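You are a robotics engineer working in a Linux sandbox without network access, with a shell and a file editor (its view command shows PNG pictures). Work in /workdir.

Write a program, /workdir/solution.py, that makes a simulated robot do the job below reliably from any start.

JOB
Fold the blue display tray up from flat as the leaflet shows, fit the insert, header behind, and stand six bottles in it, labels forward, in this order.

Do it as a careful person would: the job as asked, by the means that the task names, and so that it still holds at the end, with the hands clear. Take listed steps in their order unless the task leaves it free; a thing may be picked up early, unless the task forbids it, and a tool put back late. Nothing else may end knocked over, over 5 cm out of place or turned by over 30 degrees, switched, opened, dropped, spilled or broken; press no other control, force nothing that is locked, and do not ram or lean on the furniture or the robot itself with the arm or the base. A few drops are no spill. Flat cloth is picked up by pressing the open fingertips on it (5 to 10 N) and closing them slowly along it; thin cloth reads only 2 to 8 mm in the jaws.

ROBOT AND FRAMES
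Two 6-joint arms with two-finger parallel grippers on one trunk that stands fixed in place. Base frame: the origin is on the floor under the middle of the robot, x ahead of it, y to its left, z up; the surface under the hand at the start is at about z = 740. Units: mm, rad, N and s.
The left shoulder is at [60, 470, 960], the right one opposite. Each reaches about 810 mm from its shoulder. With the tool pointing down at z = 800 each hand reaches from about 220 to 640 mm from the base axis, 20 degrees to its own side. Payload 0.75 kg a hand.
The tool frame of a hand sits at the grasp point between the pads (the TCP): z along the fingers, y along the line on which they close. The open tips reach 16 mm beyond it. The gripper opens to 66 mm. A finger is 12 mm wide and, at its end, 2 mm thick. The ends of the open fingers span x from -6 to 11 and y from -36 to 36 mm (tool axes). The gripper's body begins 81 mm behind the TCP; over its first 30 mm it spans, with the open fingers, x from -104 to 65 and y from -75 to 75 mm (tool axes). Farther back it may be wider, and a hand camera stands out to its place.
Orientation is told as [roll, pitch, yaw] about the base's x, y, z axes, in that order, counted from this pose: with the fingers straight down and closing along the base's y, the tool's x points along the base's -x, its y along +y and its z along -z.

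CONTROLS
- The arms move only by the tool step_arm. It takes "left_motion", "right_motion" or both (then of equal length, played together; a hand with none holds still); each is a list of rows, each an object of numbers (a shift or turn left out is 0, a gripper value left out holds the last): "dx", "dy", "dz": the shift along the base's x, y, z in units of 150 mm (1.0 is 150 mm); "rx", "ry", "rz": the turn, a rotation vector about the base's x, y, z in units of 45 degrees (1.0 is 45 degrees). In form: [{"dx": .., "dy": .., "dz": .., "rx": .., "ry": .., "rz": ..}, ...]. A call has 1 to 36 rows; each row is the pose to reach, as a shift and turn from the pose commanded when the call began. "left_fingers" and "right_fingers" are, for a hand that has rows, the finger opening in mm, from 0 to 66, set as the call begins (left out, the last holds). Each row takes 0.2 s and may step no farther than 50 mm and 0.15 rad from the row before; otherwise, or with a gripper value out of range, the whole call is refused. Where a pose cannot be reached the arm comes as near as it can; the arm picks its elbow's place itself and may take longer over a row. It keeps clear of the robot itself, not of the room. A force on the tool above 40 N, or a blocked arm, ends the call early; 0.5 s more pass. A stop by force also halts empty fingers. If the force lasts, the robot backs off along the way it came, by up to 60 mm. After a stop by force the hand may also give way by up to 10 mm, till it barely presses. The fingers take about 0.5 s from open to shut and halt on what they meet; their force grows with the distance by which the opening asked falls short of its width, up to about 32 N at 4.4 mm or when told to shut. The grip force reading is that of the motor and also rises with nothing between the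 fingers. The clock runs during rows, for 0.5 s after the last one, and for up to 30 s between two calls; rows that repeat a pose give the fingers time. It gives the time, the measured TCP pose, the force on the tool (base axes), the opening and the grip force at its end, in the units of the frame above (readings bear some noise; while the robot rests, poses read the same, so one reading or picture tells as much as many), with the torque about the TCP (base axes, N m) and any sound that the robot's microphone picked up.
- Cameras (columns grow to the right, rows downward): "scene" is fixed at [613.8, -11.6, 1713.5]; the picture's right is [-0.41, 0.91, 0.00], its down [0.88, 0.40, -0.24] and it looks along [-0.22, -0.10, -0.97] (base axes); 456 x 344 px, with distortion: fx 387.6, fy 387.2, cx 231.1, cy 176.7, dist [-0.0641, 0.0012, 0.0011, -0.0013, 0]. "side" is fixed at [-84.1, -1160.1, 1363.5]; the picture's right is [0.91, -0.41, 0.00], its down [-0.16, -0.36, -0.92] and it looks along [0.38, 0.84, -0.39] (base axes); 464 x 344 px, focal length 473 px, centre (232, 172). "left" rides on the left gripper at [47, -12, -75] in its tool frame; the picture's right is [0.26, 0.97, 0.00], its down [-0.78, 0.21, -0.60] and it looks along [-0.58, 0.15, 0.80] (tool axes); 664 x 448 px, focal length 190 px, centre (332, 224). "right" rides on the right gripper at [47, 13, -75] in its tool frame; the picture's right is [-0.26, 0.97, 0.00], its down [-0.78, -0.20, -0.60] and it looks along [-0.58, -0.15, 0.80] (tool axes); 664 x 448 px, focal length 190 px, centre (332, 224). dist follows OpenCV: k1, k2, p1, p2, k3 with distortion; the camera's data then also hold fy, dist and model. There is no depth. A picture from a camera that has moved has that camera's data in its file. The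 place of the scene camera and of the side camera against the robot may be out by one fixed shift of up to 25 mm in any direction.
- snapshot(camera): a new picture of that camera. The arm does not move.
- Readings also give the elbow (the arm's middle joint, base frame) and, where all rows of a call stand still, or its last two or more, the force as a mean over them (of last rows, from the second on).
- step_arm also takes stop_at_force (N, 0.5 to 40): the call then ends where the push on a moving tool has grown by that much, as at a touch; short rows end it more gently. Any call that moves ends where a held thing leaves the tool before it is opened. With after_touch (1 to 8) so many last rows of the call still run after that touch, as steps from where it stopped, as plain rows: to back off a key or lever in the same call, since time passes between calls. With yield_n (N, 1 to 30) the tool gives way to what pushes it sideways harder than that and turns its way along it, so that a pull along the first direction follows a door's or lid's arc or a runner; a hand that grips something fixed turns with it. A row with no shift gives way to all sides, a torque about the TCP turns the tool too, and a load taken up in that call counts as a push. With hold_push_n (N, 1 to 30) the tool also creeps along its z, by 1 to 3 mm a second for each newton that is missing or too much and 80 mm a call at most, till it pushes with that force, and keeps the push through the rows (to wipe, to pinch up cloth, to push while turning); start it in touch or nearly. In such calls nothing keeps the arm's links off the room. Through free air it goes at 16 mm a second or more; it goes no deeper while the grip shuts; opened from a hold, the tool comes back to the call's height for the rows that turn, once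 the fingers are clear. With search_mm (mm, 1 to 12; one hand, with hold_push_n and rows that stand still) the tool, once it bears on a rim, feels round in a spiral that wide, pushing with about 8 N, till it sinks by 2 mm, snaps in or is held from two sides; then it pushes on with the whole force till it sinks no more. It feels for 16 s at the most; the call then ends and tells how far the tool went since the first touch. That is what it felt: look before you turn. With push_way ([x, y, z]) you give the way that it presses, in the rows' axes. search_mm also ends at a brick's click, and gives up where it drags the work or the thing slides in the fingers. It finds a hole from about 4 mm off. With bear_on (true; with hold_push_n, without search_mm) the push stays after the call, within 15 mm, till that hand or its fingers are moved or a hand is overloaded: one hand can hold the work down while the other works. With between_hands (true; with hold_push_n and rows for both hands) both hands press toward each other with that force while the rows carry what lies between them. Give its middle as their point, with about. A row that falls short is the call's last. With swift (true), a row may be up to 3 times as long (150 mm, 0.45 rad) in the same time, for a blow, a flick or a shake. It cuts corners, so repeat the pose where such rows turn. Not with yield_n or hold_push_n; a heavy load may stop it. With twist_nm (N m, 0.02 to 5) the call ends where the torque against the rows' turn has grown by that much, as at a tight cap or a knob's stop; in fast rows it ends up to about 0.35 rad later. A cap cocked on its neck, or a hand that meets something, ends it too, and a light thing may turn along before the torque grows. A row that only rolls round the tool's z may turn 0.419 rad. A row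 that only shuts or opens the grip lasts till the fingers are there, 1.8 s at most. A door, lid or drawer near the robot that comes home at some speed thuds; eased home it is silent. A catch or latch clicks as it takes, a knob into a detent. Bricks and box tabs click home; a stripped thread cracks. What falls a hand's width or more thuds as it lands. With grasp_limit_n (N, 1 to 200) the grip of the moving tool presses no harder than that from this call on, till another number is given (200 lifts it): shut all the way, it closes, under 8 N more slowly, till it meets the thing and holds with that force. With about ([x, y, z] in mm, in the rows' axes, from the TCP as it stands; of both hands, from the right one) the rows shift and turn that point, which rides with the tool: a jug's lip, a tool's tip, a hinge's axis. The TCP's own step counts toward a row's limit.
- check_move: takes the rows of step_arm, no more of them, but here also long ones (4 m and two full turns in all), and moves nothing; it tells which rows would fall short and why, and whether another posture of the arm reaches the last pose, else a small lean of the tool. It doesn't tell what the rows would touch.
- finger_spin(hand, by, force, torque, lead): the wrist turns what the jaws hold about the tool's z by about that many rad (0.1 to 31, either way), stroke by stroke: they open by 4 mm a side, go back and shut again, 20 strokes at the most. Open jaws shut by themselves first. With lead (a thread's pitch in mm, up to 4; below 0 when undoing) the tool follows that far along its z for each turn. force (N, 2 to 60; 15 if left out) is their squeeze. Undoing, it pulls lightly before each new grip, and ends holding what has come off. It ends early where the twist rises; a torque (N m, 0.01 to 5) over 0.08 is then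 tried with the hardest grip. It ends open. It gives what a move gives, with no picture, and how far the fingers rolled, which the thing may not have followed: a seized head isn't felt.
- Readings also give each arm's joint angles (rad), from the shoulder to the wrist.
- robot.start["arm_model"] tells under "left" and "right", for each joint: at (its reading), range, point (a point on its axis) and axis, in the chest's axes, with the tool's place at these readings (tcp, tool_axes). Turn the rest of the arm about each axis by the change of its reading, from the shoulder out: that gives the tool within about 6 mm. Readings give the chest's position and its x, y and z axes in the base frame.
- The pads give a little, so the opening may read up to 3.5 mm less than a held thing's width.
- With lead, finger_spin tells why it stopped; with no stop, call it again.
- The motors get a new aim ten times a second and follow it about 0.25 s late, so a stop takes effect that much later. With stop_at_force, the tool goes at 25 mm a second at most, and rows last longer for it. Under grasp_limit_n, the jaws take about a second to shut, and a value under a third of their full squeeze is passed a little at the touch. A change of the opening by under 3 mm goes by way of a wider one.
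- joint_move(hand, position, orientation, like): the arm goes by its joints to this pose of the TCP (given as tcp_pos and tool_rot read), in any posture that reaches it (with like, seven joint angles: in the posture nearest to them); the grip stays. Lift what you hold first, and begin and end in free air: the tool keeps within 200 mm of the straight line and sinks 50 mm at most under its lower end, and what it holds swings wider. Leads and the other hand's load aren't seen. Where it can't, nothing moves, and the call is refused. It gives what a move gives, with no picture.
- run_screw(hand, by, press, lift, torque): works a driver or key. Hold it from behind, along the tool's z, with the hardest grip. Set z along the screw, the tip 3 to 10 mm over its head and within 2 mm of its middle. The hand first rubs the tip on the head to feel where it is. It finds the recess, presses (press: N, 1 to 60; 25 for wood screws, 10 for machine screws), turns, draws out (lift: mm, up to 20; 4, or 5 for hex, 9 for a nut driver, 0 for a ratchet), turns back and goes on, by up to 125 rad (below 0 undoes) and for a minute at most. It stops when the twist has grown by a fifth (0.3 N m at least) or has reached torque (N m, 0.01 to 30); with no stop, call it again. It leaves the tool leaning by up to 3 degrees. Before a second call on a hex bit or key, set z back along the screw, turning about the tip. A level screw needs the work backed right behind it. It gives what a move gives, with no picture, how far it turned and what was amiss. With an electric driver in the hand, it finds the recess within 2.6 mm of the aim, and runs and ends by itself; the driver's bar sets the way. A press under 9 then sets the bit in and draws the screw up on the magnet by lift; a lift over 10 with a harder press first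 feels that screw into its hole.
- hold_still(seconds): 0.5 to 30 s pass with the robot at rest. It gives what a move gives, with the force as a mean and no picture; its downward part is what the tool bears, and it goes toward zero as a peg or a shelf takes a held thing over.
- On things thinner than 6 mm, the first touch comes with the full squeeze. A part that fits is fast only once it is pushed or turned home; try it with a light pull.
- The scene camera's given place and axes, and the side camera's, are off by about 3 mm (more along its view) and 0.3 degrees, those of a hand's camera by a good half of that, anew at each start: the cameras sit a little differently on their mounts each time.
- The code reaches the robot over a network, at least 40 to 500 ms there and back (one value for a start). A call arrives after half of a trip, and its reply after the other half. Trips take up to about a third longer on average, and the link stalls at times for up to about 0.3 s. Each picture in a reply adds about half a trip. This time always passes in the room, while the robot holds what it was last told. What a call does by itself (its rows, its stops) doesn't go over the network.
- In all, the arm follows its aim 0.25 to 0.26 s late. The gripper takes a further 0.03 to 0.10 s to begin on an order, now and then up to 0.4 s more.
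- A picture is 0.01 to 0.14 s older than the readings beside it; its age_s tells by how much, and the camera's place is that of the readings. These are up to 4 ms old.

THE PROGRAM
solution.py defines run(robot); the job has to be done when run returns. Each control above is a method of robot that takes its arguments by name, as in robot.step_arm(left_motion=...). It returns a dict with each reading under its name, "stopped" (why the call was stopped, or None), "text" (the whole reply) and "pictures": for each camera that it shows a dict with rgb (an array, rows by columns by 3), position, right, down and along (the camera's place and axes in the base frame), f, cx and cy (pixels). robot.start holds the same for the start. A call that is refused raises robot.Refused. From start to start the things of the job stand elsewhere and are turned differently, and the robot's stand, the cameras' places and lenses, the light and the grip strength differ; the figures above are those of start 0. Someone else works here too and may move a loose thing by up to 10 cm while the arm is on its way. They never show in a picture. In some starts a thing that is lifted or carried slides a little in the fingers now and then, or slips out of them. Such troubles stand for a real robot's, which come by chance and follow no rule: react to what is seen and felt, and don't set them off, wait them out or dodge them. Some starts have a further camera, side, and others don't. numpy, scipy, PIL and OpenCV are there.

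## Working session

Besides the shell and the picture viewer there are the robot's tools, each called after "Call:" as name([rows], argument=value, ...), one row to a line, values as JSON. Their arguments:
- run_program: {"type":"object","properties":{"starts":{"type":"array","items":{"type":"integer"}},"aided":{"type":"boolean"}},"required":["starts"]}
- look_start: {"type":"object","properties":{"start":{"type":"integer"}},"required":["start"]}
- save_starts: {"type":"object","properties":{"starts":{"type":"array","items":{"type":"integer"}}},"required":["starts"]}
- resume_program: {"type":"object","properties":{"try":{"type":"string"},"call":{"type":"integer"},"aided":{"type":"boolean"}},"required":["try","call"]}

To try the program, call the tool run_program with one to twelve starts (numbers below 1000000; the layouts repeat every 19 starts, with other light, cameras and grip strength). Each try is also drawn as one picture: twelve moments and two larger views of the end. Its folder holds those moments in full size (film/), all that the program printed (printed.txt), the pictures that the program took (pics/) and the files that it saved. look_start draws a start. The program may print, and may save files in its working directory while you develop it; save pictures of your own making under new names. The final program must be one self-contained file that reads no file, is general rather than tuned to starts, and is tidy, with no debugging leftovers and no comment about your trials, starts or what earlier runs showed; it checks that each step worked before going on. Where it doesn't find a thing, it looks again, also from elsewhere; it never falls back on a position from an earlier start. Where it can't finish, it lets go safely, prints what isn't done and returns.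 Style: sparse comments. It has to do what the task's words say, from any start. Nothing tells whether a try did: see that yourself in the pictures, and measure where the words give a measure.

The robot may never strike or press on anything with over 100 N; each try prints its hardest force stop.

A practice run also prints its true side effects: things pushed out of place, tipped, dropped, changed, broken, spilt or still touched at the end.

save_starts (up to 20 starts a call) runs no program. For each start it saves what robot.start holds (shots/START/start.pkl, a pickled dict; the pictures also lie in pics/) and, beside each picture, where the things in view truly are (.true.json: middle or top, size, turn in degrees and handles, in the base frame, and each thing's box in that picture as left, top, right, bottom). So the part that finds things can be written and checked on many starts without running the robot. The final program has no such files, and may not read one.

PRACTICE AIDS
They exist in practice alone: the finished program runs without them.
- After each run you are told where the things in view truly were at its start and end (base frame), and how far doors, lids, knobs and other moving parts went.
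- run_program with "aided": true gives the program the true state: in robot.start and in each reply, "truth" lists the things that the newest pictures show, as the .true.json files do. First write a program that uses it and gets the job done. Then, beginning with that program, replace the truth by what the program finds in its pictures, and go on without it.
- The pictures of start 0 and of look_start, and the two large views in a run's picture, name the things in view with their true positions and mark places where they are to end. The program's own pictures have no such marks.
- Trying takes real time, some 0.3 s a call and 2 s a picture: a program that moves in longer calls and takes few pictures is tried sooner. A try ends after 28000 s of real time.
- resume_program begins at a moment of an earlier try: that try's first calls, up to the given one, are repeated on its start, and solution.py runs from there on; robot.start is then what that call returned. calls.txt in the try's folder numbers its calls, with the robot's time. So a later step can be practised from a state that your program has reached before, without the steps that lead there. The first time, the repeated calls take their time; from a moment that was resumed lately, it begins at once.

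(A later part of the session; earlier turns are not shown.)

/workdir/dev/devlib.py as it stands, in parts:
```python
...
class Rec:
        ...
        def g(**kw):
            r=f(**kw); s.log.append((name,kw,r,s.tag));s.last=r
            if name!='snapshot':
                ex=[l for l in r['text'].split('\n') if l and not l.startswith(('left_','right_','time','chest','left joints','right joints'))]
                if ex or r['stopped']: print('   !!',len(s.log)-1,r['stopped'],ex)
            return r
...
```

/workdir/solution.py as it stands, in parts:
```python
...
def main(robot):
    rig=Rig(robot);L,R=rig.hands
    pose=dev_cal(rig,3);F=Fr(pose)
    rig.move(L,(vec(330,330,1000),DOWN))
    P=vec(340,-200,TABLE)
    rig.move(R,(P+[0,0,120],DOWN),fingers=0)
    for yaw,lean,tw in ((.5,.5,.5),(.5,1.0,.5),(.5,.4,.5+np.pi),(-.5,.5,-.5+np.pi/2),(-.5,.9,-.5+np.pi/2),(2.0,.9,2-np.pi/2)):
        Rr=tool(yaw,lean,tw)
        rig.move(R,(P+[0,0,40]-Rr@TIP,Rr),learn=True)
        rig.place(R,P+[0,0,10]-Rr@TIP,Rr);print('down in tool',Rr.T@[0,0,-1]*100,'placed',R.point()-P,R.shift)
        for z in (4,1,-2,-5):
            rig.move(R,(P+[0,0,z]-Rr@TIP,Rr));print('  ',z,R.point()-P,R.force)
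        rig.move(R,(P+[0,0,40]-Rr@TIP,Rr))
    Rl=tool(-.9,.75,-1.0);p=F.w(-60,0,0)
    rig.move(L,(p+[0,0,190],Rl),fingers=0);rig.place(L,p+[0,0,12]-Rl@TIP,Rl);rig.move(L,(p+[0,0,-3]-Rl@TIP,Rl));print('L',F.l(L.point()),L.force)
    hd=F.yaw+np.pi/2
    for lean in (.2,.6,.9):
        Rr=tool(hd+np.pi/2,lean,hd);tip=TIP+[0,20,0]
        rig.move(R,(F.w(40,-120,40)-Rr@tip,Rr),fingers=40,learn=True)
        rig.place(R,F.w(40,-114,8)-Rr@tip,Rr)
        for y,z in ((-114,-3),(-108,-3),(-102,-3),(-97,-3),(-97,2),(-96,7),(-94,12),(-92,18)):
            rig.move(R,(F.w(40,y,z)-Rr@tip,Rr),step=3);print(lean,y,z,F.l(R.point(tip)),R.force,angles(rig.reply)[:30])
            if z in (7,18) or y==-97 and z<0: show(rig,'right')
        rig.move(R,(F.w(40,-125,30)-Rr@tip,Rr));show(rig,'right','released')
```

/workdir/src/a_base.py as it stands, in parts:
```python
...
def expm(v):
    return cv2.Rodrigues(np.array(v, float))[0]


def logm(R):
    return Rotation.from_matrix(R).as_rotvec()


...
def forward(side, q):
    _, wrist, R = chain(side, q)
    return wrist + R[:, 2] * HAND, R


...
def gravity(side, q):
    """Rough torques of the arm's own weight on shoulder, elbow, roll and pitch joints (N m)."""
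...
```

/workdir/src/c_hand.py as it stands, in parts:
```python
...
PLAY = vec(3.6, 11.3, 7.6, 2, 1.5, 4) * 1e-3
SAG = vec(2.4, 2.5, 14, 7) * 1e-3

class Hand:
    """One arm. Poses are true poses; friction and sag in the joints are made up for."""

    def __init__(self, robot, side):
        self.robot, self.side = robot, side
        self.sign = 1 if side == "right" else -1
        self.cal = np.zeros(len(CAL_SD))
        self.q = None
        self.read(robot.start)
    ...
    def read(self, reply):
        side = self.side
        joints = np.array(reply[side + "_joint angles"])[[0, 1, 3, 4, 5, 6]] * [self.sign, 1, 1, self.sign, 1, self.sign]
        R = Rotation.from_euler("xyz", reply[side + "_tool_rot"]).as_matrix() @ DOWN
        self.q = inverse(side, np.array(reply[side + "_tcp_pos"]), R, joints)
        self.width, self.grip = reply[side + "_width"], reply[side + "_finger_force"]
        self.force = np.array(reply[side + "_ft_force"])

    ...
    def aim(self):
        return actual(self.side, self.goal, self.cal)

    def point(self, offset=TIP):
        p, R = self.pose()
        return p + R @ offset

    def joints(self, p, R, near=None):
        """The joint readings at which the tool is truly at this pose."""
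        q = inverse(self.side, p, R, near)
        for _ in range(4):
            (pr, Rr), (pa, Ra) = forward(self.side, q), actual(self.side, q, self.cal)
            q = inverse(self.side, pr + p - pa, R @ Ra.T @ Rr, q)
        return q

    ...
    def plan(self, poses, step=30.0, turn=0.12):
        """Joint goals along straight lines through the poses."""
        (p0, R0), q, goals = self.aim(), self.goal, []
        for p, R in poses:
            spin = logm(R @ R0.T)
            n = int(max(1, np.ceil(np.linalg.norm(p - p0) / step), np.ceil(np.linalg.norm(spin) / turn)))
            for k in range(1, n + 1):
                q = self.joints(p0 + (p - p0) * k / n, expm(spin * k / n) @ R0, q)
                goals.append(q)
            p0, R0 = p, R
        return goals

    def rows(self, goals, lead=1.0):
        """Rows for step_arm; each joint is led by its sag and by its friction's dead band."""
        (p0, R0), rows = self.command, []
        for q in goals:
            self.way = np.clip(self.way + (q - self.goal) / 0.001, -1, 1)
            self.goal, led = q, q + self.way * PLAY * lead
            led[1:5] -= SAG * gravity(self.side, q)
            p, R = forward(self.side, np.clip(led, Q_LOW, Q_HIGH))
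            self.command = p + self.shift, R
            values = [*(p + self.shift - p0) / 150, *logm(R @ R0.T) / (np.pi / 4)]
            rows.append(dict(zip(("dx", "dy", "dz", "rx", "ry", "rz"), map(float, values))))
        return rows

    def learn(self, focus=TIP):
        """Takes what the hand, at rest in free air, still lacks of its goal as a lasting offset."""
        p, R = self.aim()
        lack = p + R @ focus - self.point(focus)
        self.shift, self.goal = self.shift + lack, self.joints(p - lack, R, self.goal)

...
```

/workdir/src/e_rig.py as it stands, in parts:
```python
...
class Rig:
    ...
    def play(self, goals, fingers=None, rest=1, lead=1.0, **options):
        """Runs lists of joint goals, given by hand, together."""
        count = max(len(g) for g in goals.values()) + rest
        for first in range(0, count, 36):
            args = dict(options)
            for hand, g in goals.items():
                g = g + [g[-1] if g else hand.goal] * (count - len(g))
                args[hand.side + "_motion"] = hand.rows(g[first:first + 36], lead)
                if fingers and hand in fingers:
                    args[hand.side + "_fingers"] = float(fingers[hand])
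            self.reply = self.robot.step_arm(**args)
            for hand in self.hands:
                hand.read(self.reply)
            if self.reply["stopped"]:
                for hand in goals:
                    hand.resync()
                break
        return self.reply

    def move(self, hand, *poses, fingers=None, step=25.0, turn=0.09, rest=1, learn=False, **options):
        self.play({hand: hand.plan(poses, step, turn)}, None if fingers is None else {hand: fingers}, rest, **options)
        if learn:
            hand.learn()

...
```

```bash
cd /workdir; python3 - <<'E'
s=open('src/c_hand.py').read()
a=s.index('    def rows(');b=s.index('    def learn(')
s=s[:a]+'''    def lead(self, q, share=1.0):
        """The command for a joint goal; each joint is led by its sag and by its friction's dead band."""
        self.way = np.clip(self.way + (q - self.goal) / 0.001, -1, 1)
        self.goal, led = q, q + self.way * PLAY * share
        led[1:5] -= SAG * gravity(self.side, q)
        p, R = forward(self.side, np.clip(led, Q_LOW, Q_HIGH))
        return p + self.shift, R

    def rows(self, commands):
        (p0, R0), self.command = self.command, commands[-1]
        values = [[*(p - p0) / 150, *logm(R @ R0.T) / (np.pi / 4)] for p, R in commands]
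        return [dict(zip(("dx", "dy", "dz", "rx", "ry", "rz"), map(float, v))) for v in values]

'''+s[b:]
open('src/c_hand.py','w').write(s)
s=open('src/e_rig.py').read()
a=s.index('        count = max(len(g)');b=s.index('                if fingers and hand')
s=s[:a]+'''        count = max(len(g) for g in goals.values()) + rest
        commands, last = {hand: [] for hand in goals}, {hand: hand.command for hand in goals}
        for k in range(count):
            new = {hand: hand.lead(g[k] if k < len(g) else hand.goal, lead) for hand, g in goals.items()}
            parts = max(pieces(last[hand], new[hand], 48, 0.14) for hand in goals)
            for hand in goals:
                commands[hand] += between(last[hand], new[hand], parts)
            last = new
        for first in range(0, len(commands[hand]), 36):
            args = dict(options)
            for hand in goals:
                args[hand.side + "_motion"] = hand.rows(commands[hand][first:first + 36])
'''+s[b:]
s=s.replace("step=25.0, turn=0.09,","step=30.0, turn=0.11,")
open('src/e_rig.py','w').write(s)
s=open('src/c_hand.py').read()
a=s.index('        (p0, R0), q, goals = self.aim()');b=s.index('    def lead(')
s=s[:a]+'''        last, goals = self.aim(), [self.goal]
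        for pose in poses:
            for p, R in between(last, pose, pieces(last, pose, step, turn)):
                goals.append(self.joints(p, R, goals[-1]))
            last = pose
        return goals[1:]

'''+s[b:]
s=s.replace('''class Hand:''','''def pieces(a, b, step, turn):
    return int(np.ceil(max(1, np.linalg.norm(b[0] - a[0]) / step, np.linalg.norm(logm(b[1] @ a[1].T)) / turn)))


def between(a, b, n):
    spin = logm(b[1] @ a[1].T)
    return [(a[0] + (b[0] - a[0]) * k / n, expm(spin * k / n) @ a[1]) for k in range(1, n + 1)]


class Hand:''')
open('src/c_hand.py','w').write(s)
s=open('solution.py').read()
s=s.replace("((.5,.5,.5),(.5,1.0,.5),(.5,.4,.5+np.pi),(-.5,.5,-.5+np.pi/2),(-.5,.9,-.5+np.pi/2),(2.0,.9,2-np.pi/2))","((.5,.4,.5+np.pi),(-1.8,.5,-1.8+np.pi/2),(-1.8,1.0,-1.8+np.pi/2),(1.3,1.0,1.3-np.pi/2))")
s=s.replace("for z in (4,1,-2,-5):","for z in (6,4,2,1,0,-1):").replace("print('  ',z,R.point()-P,R.force)","print('  ',z,R.point()-P,R.force)\n            if R.force[2]>10: break")
s=s.replace("[0,0,-3]","[0,0,3]").replace("(-114,-3),(-108,-3),(-102,-3),(-97,-3),(-97,2),(-96,7),(-94,12),(-92,18)","(-114,0),(-109,0),(-105,0),(-103,0),(-103,2),(-102,7),(-101,12),(-98,18)").replace("y==-97 and z<0","y==-103 and z==0")
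open('solution.py','w').write(s)
E
cat > o <<'E'
#!/bin/bash
for d in $(ls -d /workdir/runs/$(ls /workdir/runs | tail -1 | cut -c1-3)_*); do echo "== $d"; cut -c1-${W:-200} $d/out.txt; done
E
chmod +x o
```

```text
(no output)
```

Call:
run_program(starts=[3], aided=true)

```text
start 3: the program ran to its end; ended at 118 s after 114 calls; force stops 5, the hardest at 42 N; side effects: dp tray is still touched; picture: runs/008_start3/film.png
truly, at the start (base frame, mm): blue display tray middle [487.0, -71.0, 741.0], turned -87.0 degrees; white display insert middle [516.0, -433.0, 802.0], turned 2.0 degrees; syrup bottle middle [324.0, 217.0, 788.0], turned -32.0 degrees; syrup bottle middle [388.0, 225.0, 788.0], turned -173.0 degrees; syrup bottle middle [580.0, 168.0, 788.0], turned -96.0 degrees; syrup bottle middle [357.0, 319.0, 788.0], turned 163.0 degrees; syrup bottle middle [515.0, 201.0, 788.0], turned -149.0 degrees; syrup bottle middle [532.0, 288.0, 788.0], turned 38.0 degrees; blue display tray front wall middle [404.0, -74.0, 741.0], turned to -0.0 degrees (shut 90.0, open 0.0); blue display tray left front ear middle [401.0, 39.0, 741.0], turned to -0.0 degrees (shut 90.0, open 0.0); blue display tray right front ear middle [411.0, -188.0, 741.0], turned to 0.0 degrees (shut 90.0, open 0.0); blue display tray left inner wall middle [479.0, 95.0, 741.0], turned to -0.0 degrees (shut 90.0, open 0.0); blue display tray left outer wall middle [481.0, 44.0, 741.0], turned to 0.0 degrees (shut 90.0, open 0.0); blue display tray left wall top middle [480.0, 70.0, 741.0], turned to -0.0 degrees (shut 90.0, open 0.0); blue display tray right outer wall middle [492.0, -185.0, 741.0], turned to 0.0 degrees (shut 90.0, open 0.0); blue display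 tray right wall top middle [493.0, -211.0, 741.0], turned to -0.0 degrees (shut 90.0, open 0.0)
truly, at the end (base frame, mm): blue display tray middle [497.0, -71.0, 741.0], turned -86.0 degrees; white display insert middle [516.0, -433.0, 802.0], turned 2.0 degrees; syrup bottle middle [324.0, 217.0, 788.0], turned -32.0 degrees; syrup bottle middle [388.0, 225.0, 788.0], turned -173.0 degrees; syrup bottle middle [580.0, 168.0, 788.0], turned -96.0 degrees; syrup bottle middle [357.0, 319.0, 788.0], turned 163.0 degrees; syrup bottle middle [515.0, 201.0, 788.0], turned -149.0 degrees; syrup bottle middle [532.0, 288.0, 788.0], turned 38.0 degrees; blue display tray left outer wall middle [490.0, 43.0, 741.0], turned to 0.0 degrees (shut 90.0, open 0.0); blue display tray left wall top middle [489.0, 69.0, 741.0], turned to -0.0 degrees (shut 90.0, open 0.0); blue display tray front wall middle [416.0, -76.0, 741.0], turned to -0.0 degrees (shut 90.0, open 0.0); blue display tray left front ear middle [410.0, 38.0, 741.0], turned to 0.3 degrees (shut 90.0, open 0.0); blue display tray right front ear middle [424.0, -189.0, 741.0], turned to 0.6 degrees (shut 90.0, open 0.0); blue display tray left inner wall middle [487.0, 95.0, 741.0], turned to -0.0 degrees (shut 90.0, open 0.0); blue display tray left back ear middle [571.0, 48.0, 741.0], turned to 0.0 degrees (shut 90.0, open 0.0); blue display tray back wall middle [579.0, -66.0, 741.0], turned to 0.0 degrees (shut 90.0, open 0.0)
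truly, parts that move: blue display tray front wall turns from 90 (shut) to 0 (open) degrees: -0 at the start, -0.3 to 0.1 on the way, -0 at the end; blue display tray left front ear turns from 90 (shut) to 0 (open) degrees: -0 at the start, -0 to 0.3 on the way, 0.3 at the end; blue display tray right front ear turns from 90 (shut) to 0 (open) degrees: 0 at the start, 0 to 0.6 on the way, 0.6 at the end; blue display tray left inner wall turns from 90 (shut) to 0 (open) degrees: -0 at the start, -0 to -0 on the way, -0 at the end; blue display tray left outer wall turns from 90 (shut) to 0 (open) degrees: 0 at the start, 0 to 0 on the way, 0 at the end; blue display tray left wall top turns from 90 (shut) to 0 (open) degrees: -0 at the start, -0 to -0 on the way, -0 at the end; blue display tray right outer wall turns from 90 (shut) to 0 (open) degrees: 0 at the start, 0 to 0 on the way, 0 at the end; blue display tray right wall top turns from 90 (shut) to 0 (open) degrees: -0 at the start, -0 to -0 on the way, -0 at the end
```

```bash
cd /workdir; ./o
```

```text
== /workdir/runs/008_start3
down in tool [-38.9  -0.   92.1] placed [-0.5 -0.3  9.3] [-0.4 -0.1  2.6]
   6 [0.1 0.3 6.5] [-2.8 -3.   1.1]
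   4 [0.2 0.2 5.3] [-3.3 -2.3  0.8]
   2 [0.3 0.2 3.1] [-4.3 -2.9  2.8]
   1 [0.3 0.2 3. ] [-2.1 -2.6  5. ]
   0 [0.3 0.2 3. ] [-1.4 -4.3  6.5]
   -1 [0.4 0.2 3. ] [-2.9 -2.7  6.8]
   !! 15 None ['right hand out of reach, approached as far as the arm can: row 22 (row 22: joint 6 at its end (1 is at the shoulder); short by 1.0 mm and 0.087 rad)']
   !! 16 None ['right hand out of reach, approached as far as the arm can: row 1 (row 1: joint 6 at its end (1 is at the shoulder); short by 20.0 mm and 0.017 rad)']
   !! 17 None ['right hand out of reach, approached as far as the arm can: row 1 (row 1: joint 6 at its end (1 is at the shoulder); short by 11.0 mm and 0.017 rad)']
   !! 19 None ['right hand out of reach, approached as far as the arm can: row 1 (row 1: joint 6 at its end (1 is at the shoulder); short by 8.0 mm and 0.017 rad)']
down in tool [  0.  -47.9  87.8] placed [-0.8 -3.2  8.4] [  4.5   5.  -28.7]
   6 [-0.5 -2.7  5.9] [-1.  -2.4  0.8]
   4 [-0.7 -1.7  3.2] [-2.1 -1.7  2.3]
   2 [-0.5 -1.4  1.9] [-1.1 -2.9  1.9]
   1 [-0.5 -1.4  1.4] [-1.2 -1.5  2.4]
   0 [-0.3 -1.4  0.9] [-5.  -4.8  7.6]
   -1 [-0.2 -1.4  0.9] [-8.1 -5.9 12.7]
   !! 28 None ['right hand out of reach, approached as far as the arm can: row 1 (row 1: joint 6 at its end (1 is at the shoulder); short by 5.0 mm and 0.035 rad)']
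   !! 29 None ['right hand out of reach, approached as far as the arm can: row 1 (row 1: joint 6 at its end (1 is at the shoulder); short by 10.0 mm and 0.0 rad)']
   !! 30 None ['right hand out of reach, approached as far as the arm can: row 1 (row 1: joint 6 at its end (1 is at the shoulder); short by 15.0 mm and 0.017 rad)']
   !! 32 None ['right hand out of reach, approached as far as the arm can: row 1 (row 1: joint 6 at its end (1 is at the shoulder); short by 6.0 mm and 0.017 rad)']
down in tool [  0.  -84.1  54. ] placed [ 2.2 -0.8 10.1] [ -1.8  15.3 -71.2]
   6 [ 0.5 -0.3  7.3] [-2.9 -2.5  1.8]
   4 [0.5 0.3 5.3] [-1.9 -2.1  2.4]
   2 [0.5 1.5 4.1] [-1.2 -1.7  1.4]
   1 [0.4 1.7 3.1] [-2.2 -1.3  2.2]
   0 [0.6 1.9 2.6] [-2.  -1.4  1.1]
   -1 [0.7 1.7 2. ] [-1.3 -1.1  2.1]
   !! 41 None ["right hand out of reach, approached as far as the arm can: row 22 (row 22: the arm would meet the robot's body; short by 0.0 mm and 0.07 rad)"]
   !! 42 None ["right hand out of reach, approached as far as the arm can: row 1 (row 1: the arm would meet the robot's body; short by 22.0 mm and 0.0 rad)"]
   !! 43 None ["right hand out of reach, approached as far as the arm can: row 1 (row 1: the arm would meet the robot's body; short by 22.0 mm and 0.0 rad)"]
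   !! 44 None ["right hand out of reach, approached as far as the arm can: row 1 (row 1: the arm would meet the robot's body; short by 21.0 mm and 0.0 rad)"]
   !! 45 None ["right hand out of reach, approached as far as the arm can: row 1 (row 1: the arm would meet the robot's body; short by 21.0 mm and 0.0 rad)"]
   !! 46 None ["right hand out of reach, approached as far as the arm can: row 1 (row 1: the arm would meet the robot's body; short by 22.0 mm and 0.0 rad)"]
down in tool [ 0.  84.1 54. ] placed [ 10.7 -11.7  50.4] [ -65.2   86.4 -282.6]
   !! 47 None ["right hand out of reach, approached as far as the arm can: row 1 (row 1: the arm would meet the robot's body; short by 24.0 mm and 0.0 rad)"]
   6 [ 10.7 -11.6  50.4] [1.9 2.6 5.1]
   4 [ 10.7 -11.6  50.4] [1.5 0.  7.3]
   2 [ 10.7 -11.6  50.4] [ 0.8 -0.2  6. ]
   1 [ 10.5 -11.5  50.7] [-0.3 -2.1  7.4]
   0 [ 10.5 -11.5  51. ] [-1.9 -3.2 11.3]
L [-57.4   2.3  10. ] [-2.2  0.8  2.2]
0.2 -114 0 [  27.7 -106.9    2.9] [-7.3  3.  31.2] fw=-0 low=0 lwt=-0 lfe=0 lbe=0
0.2 -109 0 [  27.4 -106.7    2.8] [-14.1  -6.6  35.4] fw=-0 low=0 lwt=-0 lfe=0 lbe=0
0.2 -105 0 [  26.9 -105.5    2.8] [-15.4  -7.3  34. ] fw=-0 low=0 lwt=-0 lfe=0 lbe=0
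0.2 -103 0 [  26.3 -103.1    2.6] [-15.4  -8.4  35.1] fw=-0 low=0 lwt=-0 lfe=0 rfe=1
   pic 68  fw=-0 low=0 lwt=-0 lfe=0 rfe=1 lbe=0 liw=-0 bw=0 ([489.0, -73.0, 741.0], -86.0, 0)
0.2 -103 2 [  26.2 -102.1    3. ] [-10.1  -0.6  23.2] fw=-0 low=0 lwt=-0 lfe=0 rfe=1
0.2 -102 7 [  26.3 -101.5    3.2] [-8.6  1.4 19.1] fw=-0 low=0 lwt=-0 lfe=0 rfe=1
   pic 71  fw=-0 low=0 lwt=-0 lfe=0 rfe=1 lbe=0 liw=-0 bw=0 ([491.0, -72.0, 741.0], -86.0, 0)
0.2 -101 12 [  26.5 -101.2    3.5] [-6.7  3.3 13. ] fw=-0 low=0 lwt=-0 lfe=0 rfe=1
0.2 -98 18 [  26.6 -100.1    3.8] [-5.9  4.6  7.6] fw=-0 low=0 lwt=-0 lfe=0 rfe=1
   pic 74  fw=-0 low=0 lwt=-0 lfe=0 rfe=1 lbe=0 liw=-0 bw=0 ([492.0, -72.0, 741.0], -86.0, 0)
   pic 76 released fw=0 low=0 lwt=-0 lfe=0 rfe=1 liw=-0 lbe=0 bw=0 ([490.0, -75.0, 741.0], -86.0, 0)
0.6 -114 0 [  32.1 -100.2    2.9] [ -5.1 -19.6  30.1] fw=-0 low=0 lwt=-0 lfe=0 rfe=1
   !! 84 stopped in row 3 (right hand): the force on the tool passed its limit at 40 N (the readings are from after the stop); the commanded pose is now the measured one ['stops so far: 1, the hardest
0.6 -109 0 [ 27.8 -98.6   3.1] [-0.1  1.7  1.6] fw=0 low=0 lwt=-0 lfe=0 rfe=1 
   !! 85 stopped in row 3 (right hand): the force on the tool passed its limit at 40 N (the readings are from after the stop); the commanded pose is now the measured one ["right hand out of reach, app
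0.6 -105 0 [ 20.5 -95.1   4.2] [-0.1  0.3  2.4] fw=0 low=0 lwt=-0 lfe=0 liw=-0
   !! 86 stopped in row 3 (right hand): the force on the tool passed its limit at 40 N (the readings are from after the stop); the commanded pose is now the measured one ['right hand out of reach, app
0.6 -103 0 [ 11.6 -90.6   5. ] [-0.1  2.2  1.6] fw=-0 low=0 lwt=-0 lfe=0 liw=-
   pic 87  fw=-0 low=0 lwt=-0 lfe=0 liw=-0 lbe=0 rfe=1 bw=0 ([497.0, -71.0, 741.0], -86.0, 0)
   !! 88 stopped in row 3 (right hand): the force on the tool passed its limit at 42 N (the readings are from after the stop); the commanded pose is now the measured one ['right hand out of reach, app
0.6 -103 2 [  4.3 -87.1   6.3] [0.1 2.6 0.8] fw=-0 low=0 lwt=-0 lfe=0 liw=-
   !! 89 stopped in row 3 (right hand): the force on the tool passed its limit at 40 N (the readings are from after the stop); the commanded pose is now the measured one ['right hand out of reach, app
0.6 -102 7 [ -2.9 -83.7   7.3] [0.2 2.7 2.2] fw=-0 low=0 lwt=-0 lfe=0 liw=-
   pic 90  fw=-0 low=0 lwt=-0 lfe=0 liw=-0 lbe=0 bw=0 rfe=1 ([497.0, -71.0, 741.0], -86.0, 0)
   !! 91 None ['right hand out of reach, approached as far as the arm can: row 1 (row 1: joint 2 at its end (1 is at the shoulder); short by 12.0 mm and 0.0 rad)', 'stops so far: 5, the hardest at 42 
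0.6 -101 12 [-10.7 -79.4   8.3] [ -7.2 -19.3  29.1] fw=-0 low=0 lwt=-0 lfe=0 liw=-
   !! 92 None ['stops so far: 5, the hardest at 42 N']
0.6 -98 18 [-14.9 -77.5   8.4] [ -6.6 -14.9  19.6] fw=-0 low=0 lwt=-0 lfe=0 liw=-
   pic 93  fw=-0 low=0 lwt=-0 lfe=0 liw=-0 lbe=0 bw=0 rfe=1 ([497.0, -71.0, 741.0], -86.0, 0)
   !! 94 None ['stops so far: 5, the hardest at 42 N']
   pic 95 released fw=-0 low=0 lwt=-0 lfe=0 liw=-0 lbe=0 bw=0 rfe=1 ([497.0, -71.0, 741.0], -86.0, 0)
   !! 96 None ["right hand out of reach, approached as far as the arm can: row 2 (row 2: the arm would meet the robot's body; short by 2.0 mm and 0.052 rad)", 'stops so far: 5, the hardest at 42 N']
   !! 97 None ['stops so far: 5, the hardest at 42 N']
   !! 98 None ['stops so far: 5, the hardest at 42 N']
   !! 99 None ["right hand out of reach, approached as far as the arm can: row 1 (row 1: the arm would meet the robot's body; short by 27.0 mm and 0.017 rad)", 'stops so far: 5, the hardest at 42 N']
   !! 100 None ["right hand out of reach, approached as far as the arm can: row 1 (row 1: the arm would meet the robot's body; short by 28.0 mm and 0.017 rad)", 'stops so far: 5, the hardest at 42 N']
   !! 101 None ["right hand out of reach, approached as far as the arm can: row 1 (row 1: the arm would meet the robot's body; short by 25.0 mm and 0.0 rad)", 'stops so far: 5, the hardest at 42 N']
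   !! 102 None ["right hand out of reach, approached as far as the arm can: row 1 (row 1: the arm would meet the robot's body; short by 3.0 mm and 0.0 rad)", 'stops so far: 5, the hardest at 42 N']
0.9 -114 0 [   7.7 -107.7   18.5] [ 3.5 22.4 25.8] low=0 fw=-0 lwt=-0 lfe=0 liw=-
   !! 103 None ['stops so far: 5, the hardest at 42 N']
0.9 -109 0 [   7.1 -107.5   18.5] [-2.   9.9 26.7] low=0 fw=-0 lwt=-0 lfe=0 liw=-
   !! 104 None ['stops so far: 5, the hardest at 42 N']
0.9 -105 0 [   6.6 -107.1   18.7] [-4.   8.1 25.7] low=0 fw=-0 lwt=-0 lfe=0 liw=-
   !! 105 None ['stops so far: 5, the hardest at 42 N']
0.9 -103 0 [   6.  -106.5   18.5] [-5.6  5.3 28. ] low=0 fw=-0 lwt=-0 lfe=0 liw=-
   pic 106  low=0 fw=-0 lwt=-0 lfe=0 liw=-0 lbe=0 bw=0 rfe=1 ([497.0, -71.0, 741.0], -86.0, 0)
   !! 107 None ['stops so far: 5, the hardest at 42 N']
0.9 -103 2 [   6.4 -106.5   18.5] [-2.4 17.4 19. ] low=0 fw=-0 lwt=-0 lfe=0 liw=-
   !! 108 None ['stops so far: 5, the hardest at 42 N']
0.9 -102 7 [  10.1 -107.1   19. ] [-2.5 14.1 17.2] low=0 fw=-0 lwt=-0 lfe=0 liw=-
   pic 109  low=0 fw=-0 lwt=-0 lfe=0 liw=-0 lbe=0 bw=0 rfe=1 ([497.0, -71.0, 741.0], -86.0, 0)
   !! 110 None ['stops so far: 5, the hardest at 42 N']
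0.9 -101 12 [  14.9 -107.5   18.7] [-3.4 11.  14.3] low=0 fw=-0 lwt=-0 lfe=0 liw=-
   !! 111 None ['stops so far: 5, the hardest at 42 N']
0.9 -98 18 [  20.  -106.4   18.4] [-4.8  2.4 10.1] low=0 fw=-0 lwt=-0 lfe=0 liw=-
   pic 112  low=0 fw=-0 lwt=-0 lfe=0 liw=-0 lbe=0 bw=0 rfe=1 ([497.0, -71.0, 741.0], -86.0, 0)
   !! 113 None ['stops so far: 5, the hardest at 42 N']
   pic 114 released low=0 lwt=-0 fw=-0 lfe=0 rfe=1 liw=-0 lbe=0 bw=0 ([497.0, -71.0, 741.0], -86.0, 0)
```

```bash
cd /workdir; ls; wc -l src/*.py dev/*.py; cat src/a_base.py src/c_hand.py src/e_rig.py
```

```text
dev
geo.py
o
pics
runs
shots
solution.py
src
start0
summ.py
  121 src/a_base.py
  116 src/b_cam.py
  101 src/c_hand.py
   75 src/d_tray.py
   50 src/e_rig.py
   14 dev/an1.py
   12 dev/an10.py
   38 dev/an11.py
   17 dev/an12.py
    5 dev/an13.py
   21 dev/an2.py
   24 dev/an3.py
   48 dev/an4.py
   22 dev/an5.py
   31 dev/an6.py
   13 dev/an7.py
   17 dev/an8.py
   25 dev/an9.py
   51 dev/devlib.py
   31 dev/kin.py
   32 dev/lib0.py
   16 dev/t1.py
   15 dev/util.py
   56 dev/vis0.py
  951 total
import numpy as np
import cv2
from scipy.ndimage import map_coordinates
from scipy.optimize import least_squares
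from scipy.spatial.transform import Rotation

TABLE = 740.0
CARD = 1.6
UP = np.array([0.0, 0.0, 1.0])
DOWN = np.diag([-1.0, 1.0, -1.0])
rad = np.radians


class Failed(Exception):
    """A step did not work."""


def rx(a):
    c, s = np.cos(a), np.sin(a)
    return np.array([[1, 0, 0], [0, c, -s], [0, s, c]])


def ry(a):
    c, s = np.cos(a), np.sin(a)
    return np.array([[c, 0, s], [0, 1, 0], [-s, 0, c]])


def rz(a):
    c, s = np.cos(a), np.sin(a)
    return np.array([[c, -s, 0], [s, c, 0], [0, 0, 1]])


def expm(v):
    return cv2.Rodrigues(np.array(v, float))[0]


def logm(R):
    return Rotation.from_matrix(R).as_rotvec()


def vec(*v):
    return np.array(v, float)


def unit(v):
    return np.asarray(v, float) / np.linalg.norm(v)


def wrap(a):
    return (a + np.pi) % (2 * np.pi) - np.pi


def jacobian(f, x, steps):
    f0 = f(x)
    return f0, np.array([(f(x + d) - f0) / h for d, h in zip(np.diag(steps), steps)]).T


# ---------------------------------------------------------------- kinematics

SHOULDER = {"left": vec(60, 470, 960), "right": vec(60, -470, 960)}
UPPER, FORE, HAND = vec(60, 0, 300), 300.0, 199.8
Q_LOW = vec(-3.0, -1.75, 0.33, -2.95, -1.75, -2.95)
Q_HIGH = vec(3.0, 1.19, 3.0, 2.95, 2.12, 2.95)
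TIP = vec(4.0, 0.0, 16.0)


def chain(side, q):
    """Elbow, wrist and tool rotation."""
    base = rz(q[0])
    elbow = SHOULDER[side] + base @ ry(q[1]) @ UPPER
    fore = base @ ry(q[1] + q[2])
    return elbow, elbow + fore[:, 2] * FORE, fore @ rz(q[3]) @ ry(q[4]) @ rz(q[5])


def forward(side, q):
    _, wrist, R = chain(side, q)
    return wrist + R[:, 2] * HAND, R


def inverse(side, p, R, near=None):
    w = p - R[:, 2] * HAND - SHOULDER[side]
    upper, bend = np.linalg.norm(UPPER), np.arctan2(UPPER[0], UPPER[2])
    e = np.arccos(np.clip((w @ w - upper ** 2 - FORE ** 2) / (2 * upper * FORE), -1, 1))
    q0 = np.arctan2(w[1], w[0])
    q1 = np.arctan2(np.hypot(w[0], w[1]), w[2]) - np.arctan2(FORE * np.sin(e), upper + FORE * np.cos(e)) - bend
    M = (rz(q0) @ ry(q1 + e + bend)).T @ R
    q = vec(q0, q1, e + bend, np.arctan2(M[1, 2], M[0, 2]), np.arccos(np.clip(M[2, 2], -1, 1)),
            np.arctan2(M[2, 1], -M[2, 0]))
    if near is not None:
        other = vec(*q[:3], wrap(q[3] + np.pi), -q[4], wrap(q[5] + np.pi))
        if np.abs(other - near)[3:5].sum() < np.abs(q - near)[3:5].sum():
            return other
    return q


def in_range(q, margin=0.0):
    return bool(np.all(q > Q_LOW + margin) and np.all(q < Q_HIGH - margin))


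def gravity(side, q):
    """Rough torques of the arm's own weight on shoulder, elbow, roll and pitch joints (N m)."""
    elbow, wrist, R = chain(side, q)
    across, fore = rz(q[0])[:, 1], (wrist - elbow) / FORE
    pitch = (rz(q[0]) @ ry(q[1] + q[2]) @ rz(q[3]))[:, 1]
    hand = wrist + R[:, 2] * 90
    arms = [0.4 * (elbow - SHOULDER[side]) + 0.9 * ((elbow + wrist) / 2 + hand - 2 * SHOULDER[side]),
            0.9 * ((wrist - elbow) / 2 + hand - elbow), 0.9 * (hand - wrist), 0.9 * (hand - wrist)]
    return vec(*[0.00981 * (a[0] * ax[1] - a[1] * ax[0]) for a, ax in zip(arms, (across, across, fore, pitch))])


# joint zeros, sag under the arm's weight, tool offset, base offset
CAL_SD = np.r_[[0.015] * 3, [0.05] * 3, [0.003, 0.004, 0.015, 0.015], [1.5] * 3, [0.02] * 3, [2.5] * 3, [0.004] * 3]


def actual(side, q, cal):
    """Where the tool really is when the joints read q."""
    q = q + cal[:6]
    q[1:5] += cal[6:10] * gravity(side, q)
    p, R = forward(side, q)
    tilt = expm(cal[19:22])
    return SHOULDER[side] + tilt @ (p + R @ cal[10:13] - SHOULDER[side]) + cal[16:19], tilt @ R @ expm(cal[13:16])


# ---------------------------------------------------------------- hands

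PLAY = vec(3.6, 11.3, 7.6, 2, 1.5, 4) * 1e-3
SAG = vec(2.4, 2.5, 14, 7) * 1e-3


def pieces(a, b, step, turn):
    return int(np.ceil(max(1, np.linalg.norm(b[0] - a[0]) / step, np.linalg.norm(logm(b[1] @ a[1].T)) / turn)))


def between(a, b, n):
    spin = logm(b[1] @ a[1].T)
    return [(a[0] + (b[0] - a[0]) * k / n, expm(spin * k / n) @ a[1]) for k in range(1, n + 1)]


class Hand:
    """One arm. Poses are true poses; friction and sag in the joints are made up for."""

    def __init__(self, robot, side):
        self.robot, self.side = robot, side
        self.sign = 1 if side == "right" else -1
        self.cal = np.zeros(len(CAL_SD))
        self.q = None
        self.read(robot.start)
        p, R = forward(side, self.q - np.r_[0, SAG * gravity(side, self.q), 0])
        self.command, self.goal = (p, DOWN if np.linalg.norm(logm(R @ DOWN.T)) < 0.04 else R), self.q.copy()
        self.shift, self.way = np.zeros(3), np.zeros(6)
        self.mount = fit_mount(robot.start["pictures"][side], side, self.width)

    def read(self, reply):
        side = self.side
        joints = np.array(reply[side + "_joint angles"])[[0, 1, 3, 4, 5, 6]] * [self.sign, 1, 1, self.sign, 1, self.sign]
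        R = Rotation.from_euler("xyz", reply[side + "_tool_rot"]).as_matrix() @ DOWN
        self.q = inverse(side, np.array(reply[side + "_tcp_pos"]), R, joints)
        self.width, self.grip = reply[side + "_width"], reply[side + "_finger_force"]
        self.force = np.array(reply[side + "_ft_force"])

    def pose(self):
        return actual(self.side, self.q, self.cal)

    def aim(self):
        return actual(self.side, self.goal, self.cal)

    def point(self, offset=TIP):
        p, R = self.pose()
        return p + R @ offset

    def joints(self, p, R, near=None):
        """The joint readings at which the tool is truly at this pose."""
        q = inverse(self.side, p, R, near)
        for _ in range(4):
            (pr, Rr), (pa, Ra) = forward(self.side, q), actual(self.side, q, self.cal)
            q = inverse(self.side, pr + p - pa, R @ Ra.T @ Rr, q)
        return q

    def reaches(self, p, R, margin=0.05):
        return in_range(self.joints(p, R), margin)

    def plan(self, poses, step=30.0, turn=0.12):
        """Joint goals along straight lines through the poses."""
        last, goals = self.aim(), [self.goal]
        for pose in poses:
            for p, R in between(last, pose, pieces(last, pose, step, turn)):
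                goals.append(self.joints(p, R, goals[-1]))
            last = pose
        return goals[1:]

    def lead(self, q, share=1.0):
        """The command for a joint goal; each joint is led by its sag and by its friction's dead band."""
        self.way = np.clip(self.way + (q - self.goal) / 0.001, -1, 1)
        self.goal, led = q, q + self.way * PLAY * share
        led[1:5] -= SAG * gravity(self.side, q)
        p, R = forward(self.side, np.clip(led, Q_LOW, Q_HIGH))
        return p + self.shift, R

    def rows(self, commands):
        (p0, R0), self.command = self.command, commands[-1]
        values = [[*(p - p0) / 150, *logm(R @ R0.T) / (np.pi / 4)] for p, R in commands]
        return [dict(zip(("dx", "dy", "dz", "rx", "ry", "rz"), map(float, v))) for v in values]

    def learn(self, focus=TIP):
        """Takes what the hand, at rest in free air, still lacks of its goal as a lasting offset."""
        p, R = self.aim()
        lack = p + R @ focus - self.point(focus)
        self.shift, self.goal = self.shift + lack, self.joints(p - lack, R, self.goal)

    def resync(self):
        """After a stop the command is the measured pose."""
        self.command, self.goal, self.way = forward(self.side, self.q), self.q.copy(), np.zeros(6)

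    def look(self):
        pic = self.robot.snapshot(camera=self.side)["pictures"][self.side]
        view = View(pic, *self.camera(self.q, self.cal))
        view.hand, view.q, view.free = self, self.q.copy(), finger_mask(view, self.mount, self.width)
        return view

    def camera(self, q, cal):
        p, R = actual(self.side, q, cal)
        return p + R @ self.mount[0], R @ self.mount[1]


def tool(yaw=0.0, lean=0.0, toward=0.0):
    """Fingers down and closing along yaw + 90 degrees, then leaned so that they point toward that heading."""
    return expm(lean * vec(np.sin(toward), -np.cos(toward), 0)) @ rz(yaw) @ DOWN


class Rig:
    def __init__(self, robot):
        self.robot = robot
        self.left, self.right = self.hands = [Hand(robot, "left"), Hand(robot, "right")]
        self.reply = robot.start

    def play(self, goals, fingers=None, rest=1, lead=1.0, **options):
        """Runs lists of joint goals, given by hand, together."""
        count = max(len(g) for g in goals.values()) + rest
        commands, last = {hand: [] for hand in goals}, {hand: hand.command for hand in goals}
        for k in range(count):
            new = {hand: hand.lead(g[k] if k < len(g) else hand.goal, lead) for hand, g in goals.items()}
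            parts = max(pieces(last[hand], new[hand], 48, 0.14) for hand in goals)
            for hand in goals:
                commands[hand] += between(last[hand], new[hand], parts)
            last = new
        for first in range(0, len(commands[hand]), 36):
            args = dict(options)
            for hand in goals:
                args[hand.side + "_motion"] = hand.rows(commands[hand][first:first + 36])
                if fingers and hand in fingers:
                    args[hand.side + "_fingers"] = float(fingers[hand])
            self.reply = self.robot.step_arm(**args)
            for hand in self.hands:
                hand.read(self.reply)
            if self.reply["stopped"]:
                for hand in goals:
                    hand.resync()
                break
        return self.reply

    def move(self, hand, *poses, fingers=None, step=30.0, turn=0.11, rest=1, learn=False, **options):
        self.play({hand: hand.plan(poses, step, turn)}, None if fingers is None else {hand: fingers}, rest, **options)
        if learn:
            hand.learn()

    def place(self, hand, p, R, tolerance=1.0, **options):
        """Goes to a pose in free air and corrects till it is there."""
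        self.move(hand, (p, R), learn=True, **options)
        for _ in range(4):
            if np.linalg.norm(hand.point() - p - R @ TIP) < tolerance:
                break
            self.move(hand, (p, R), learn=True, rest=0)
```

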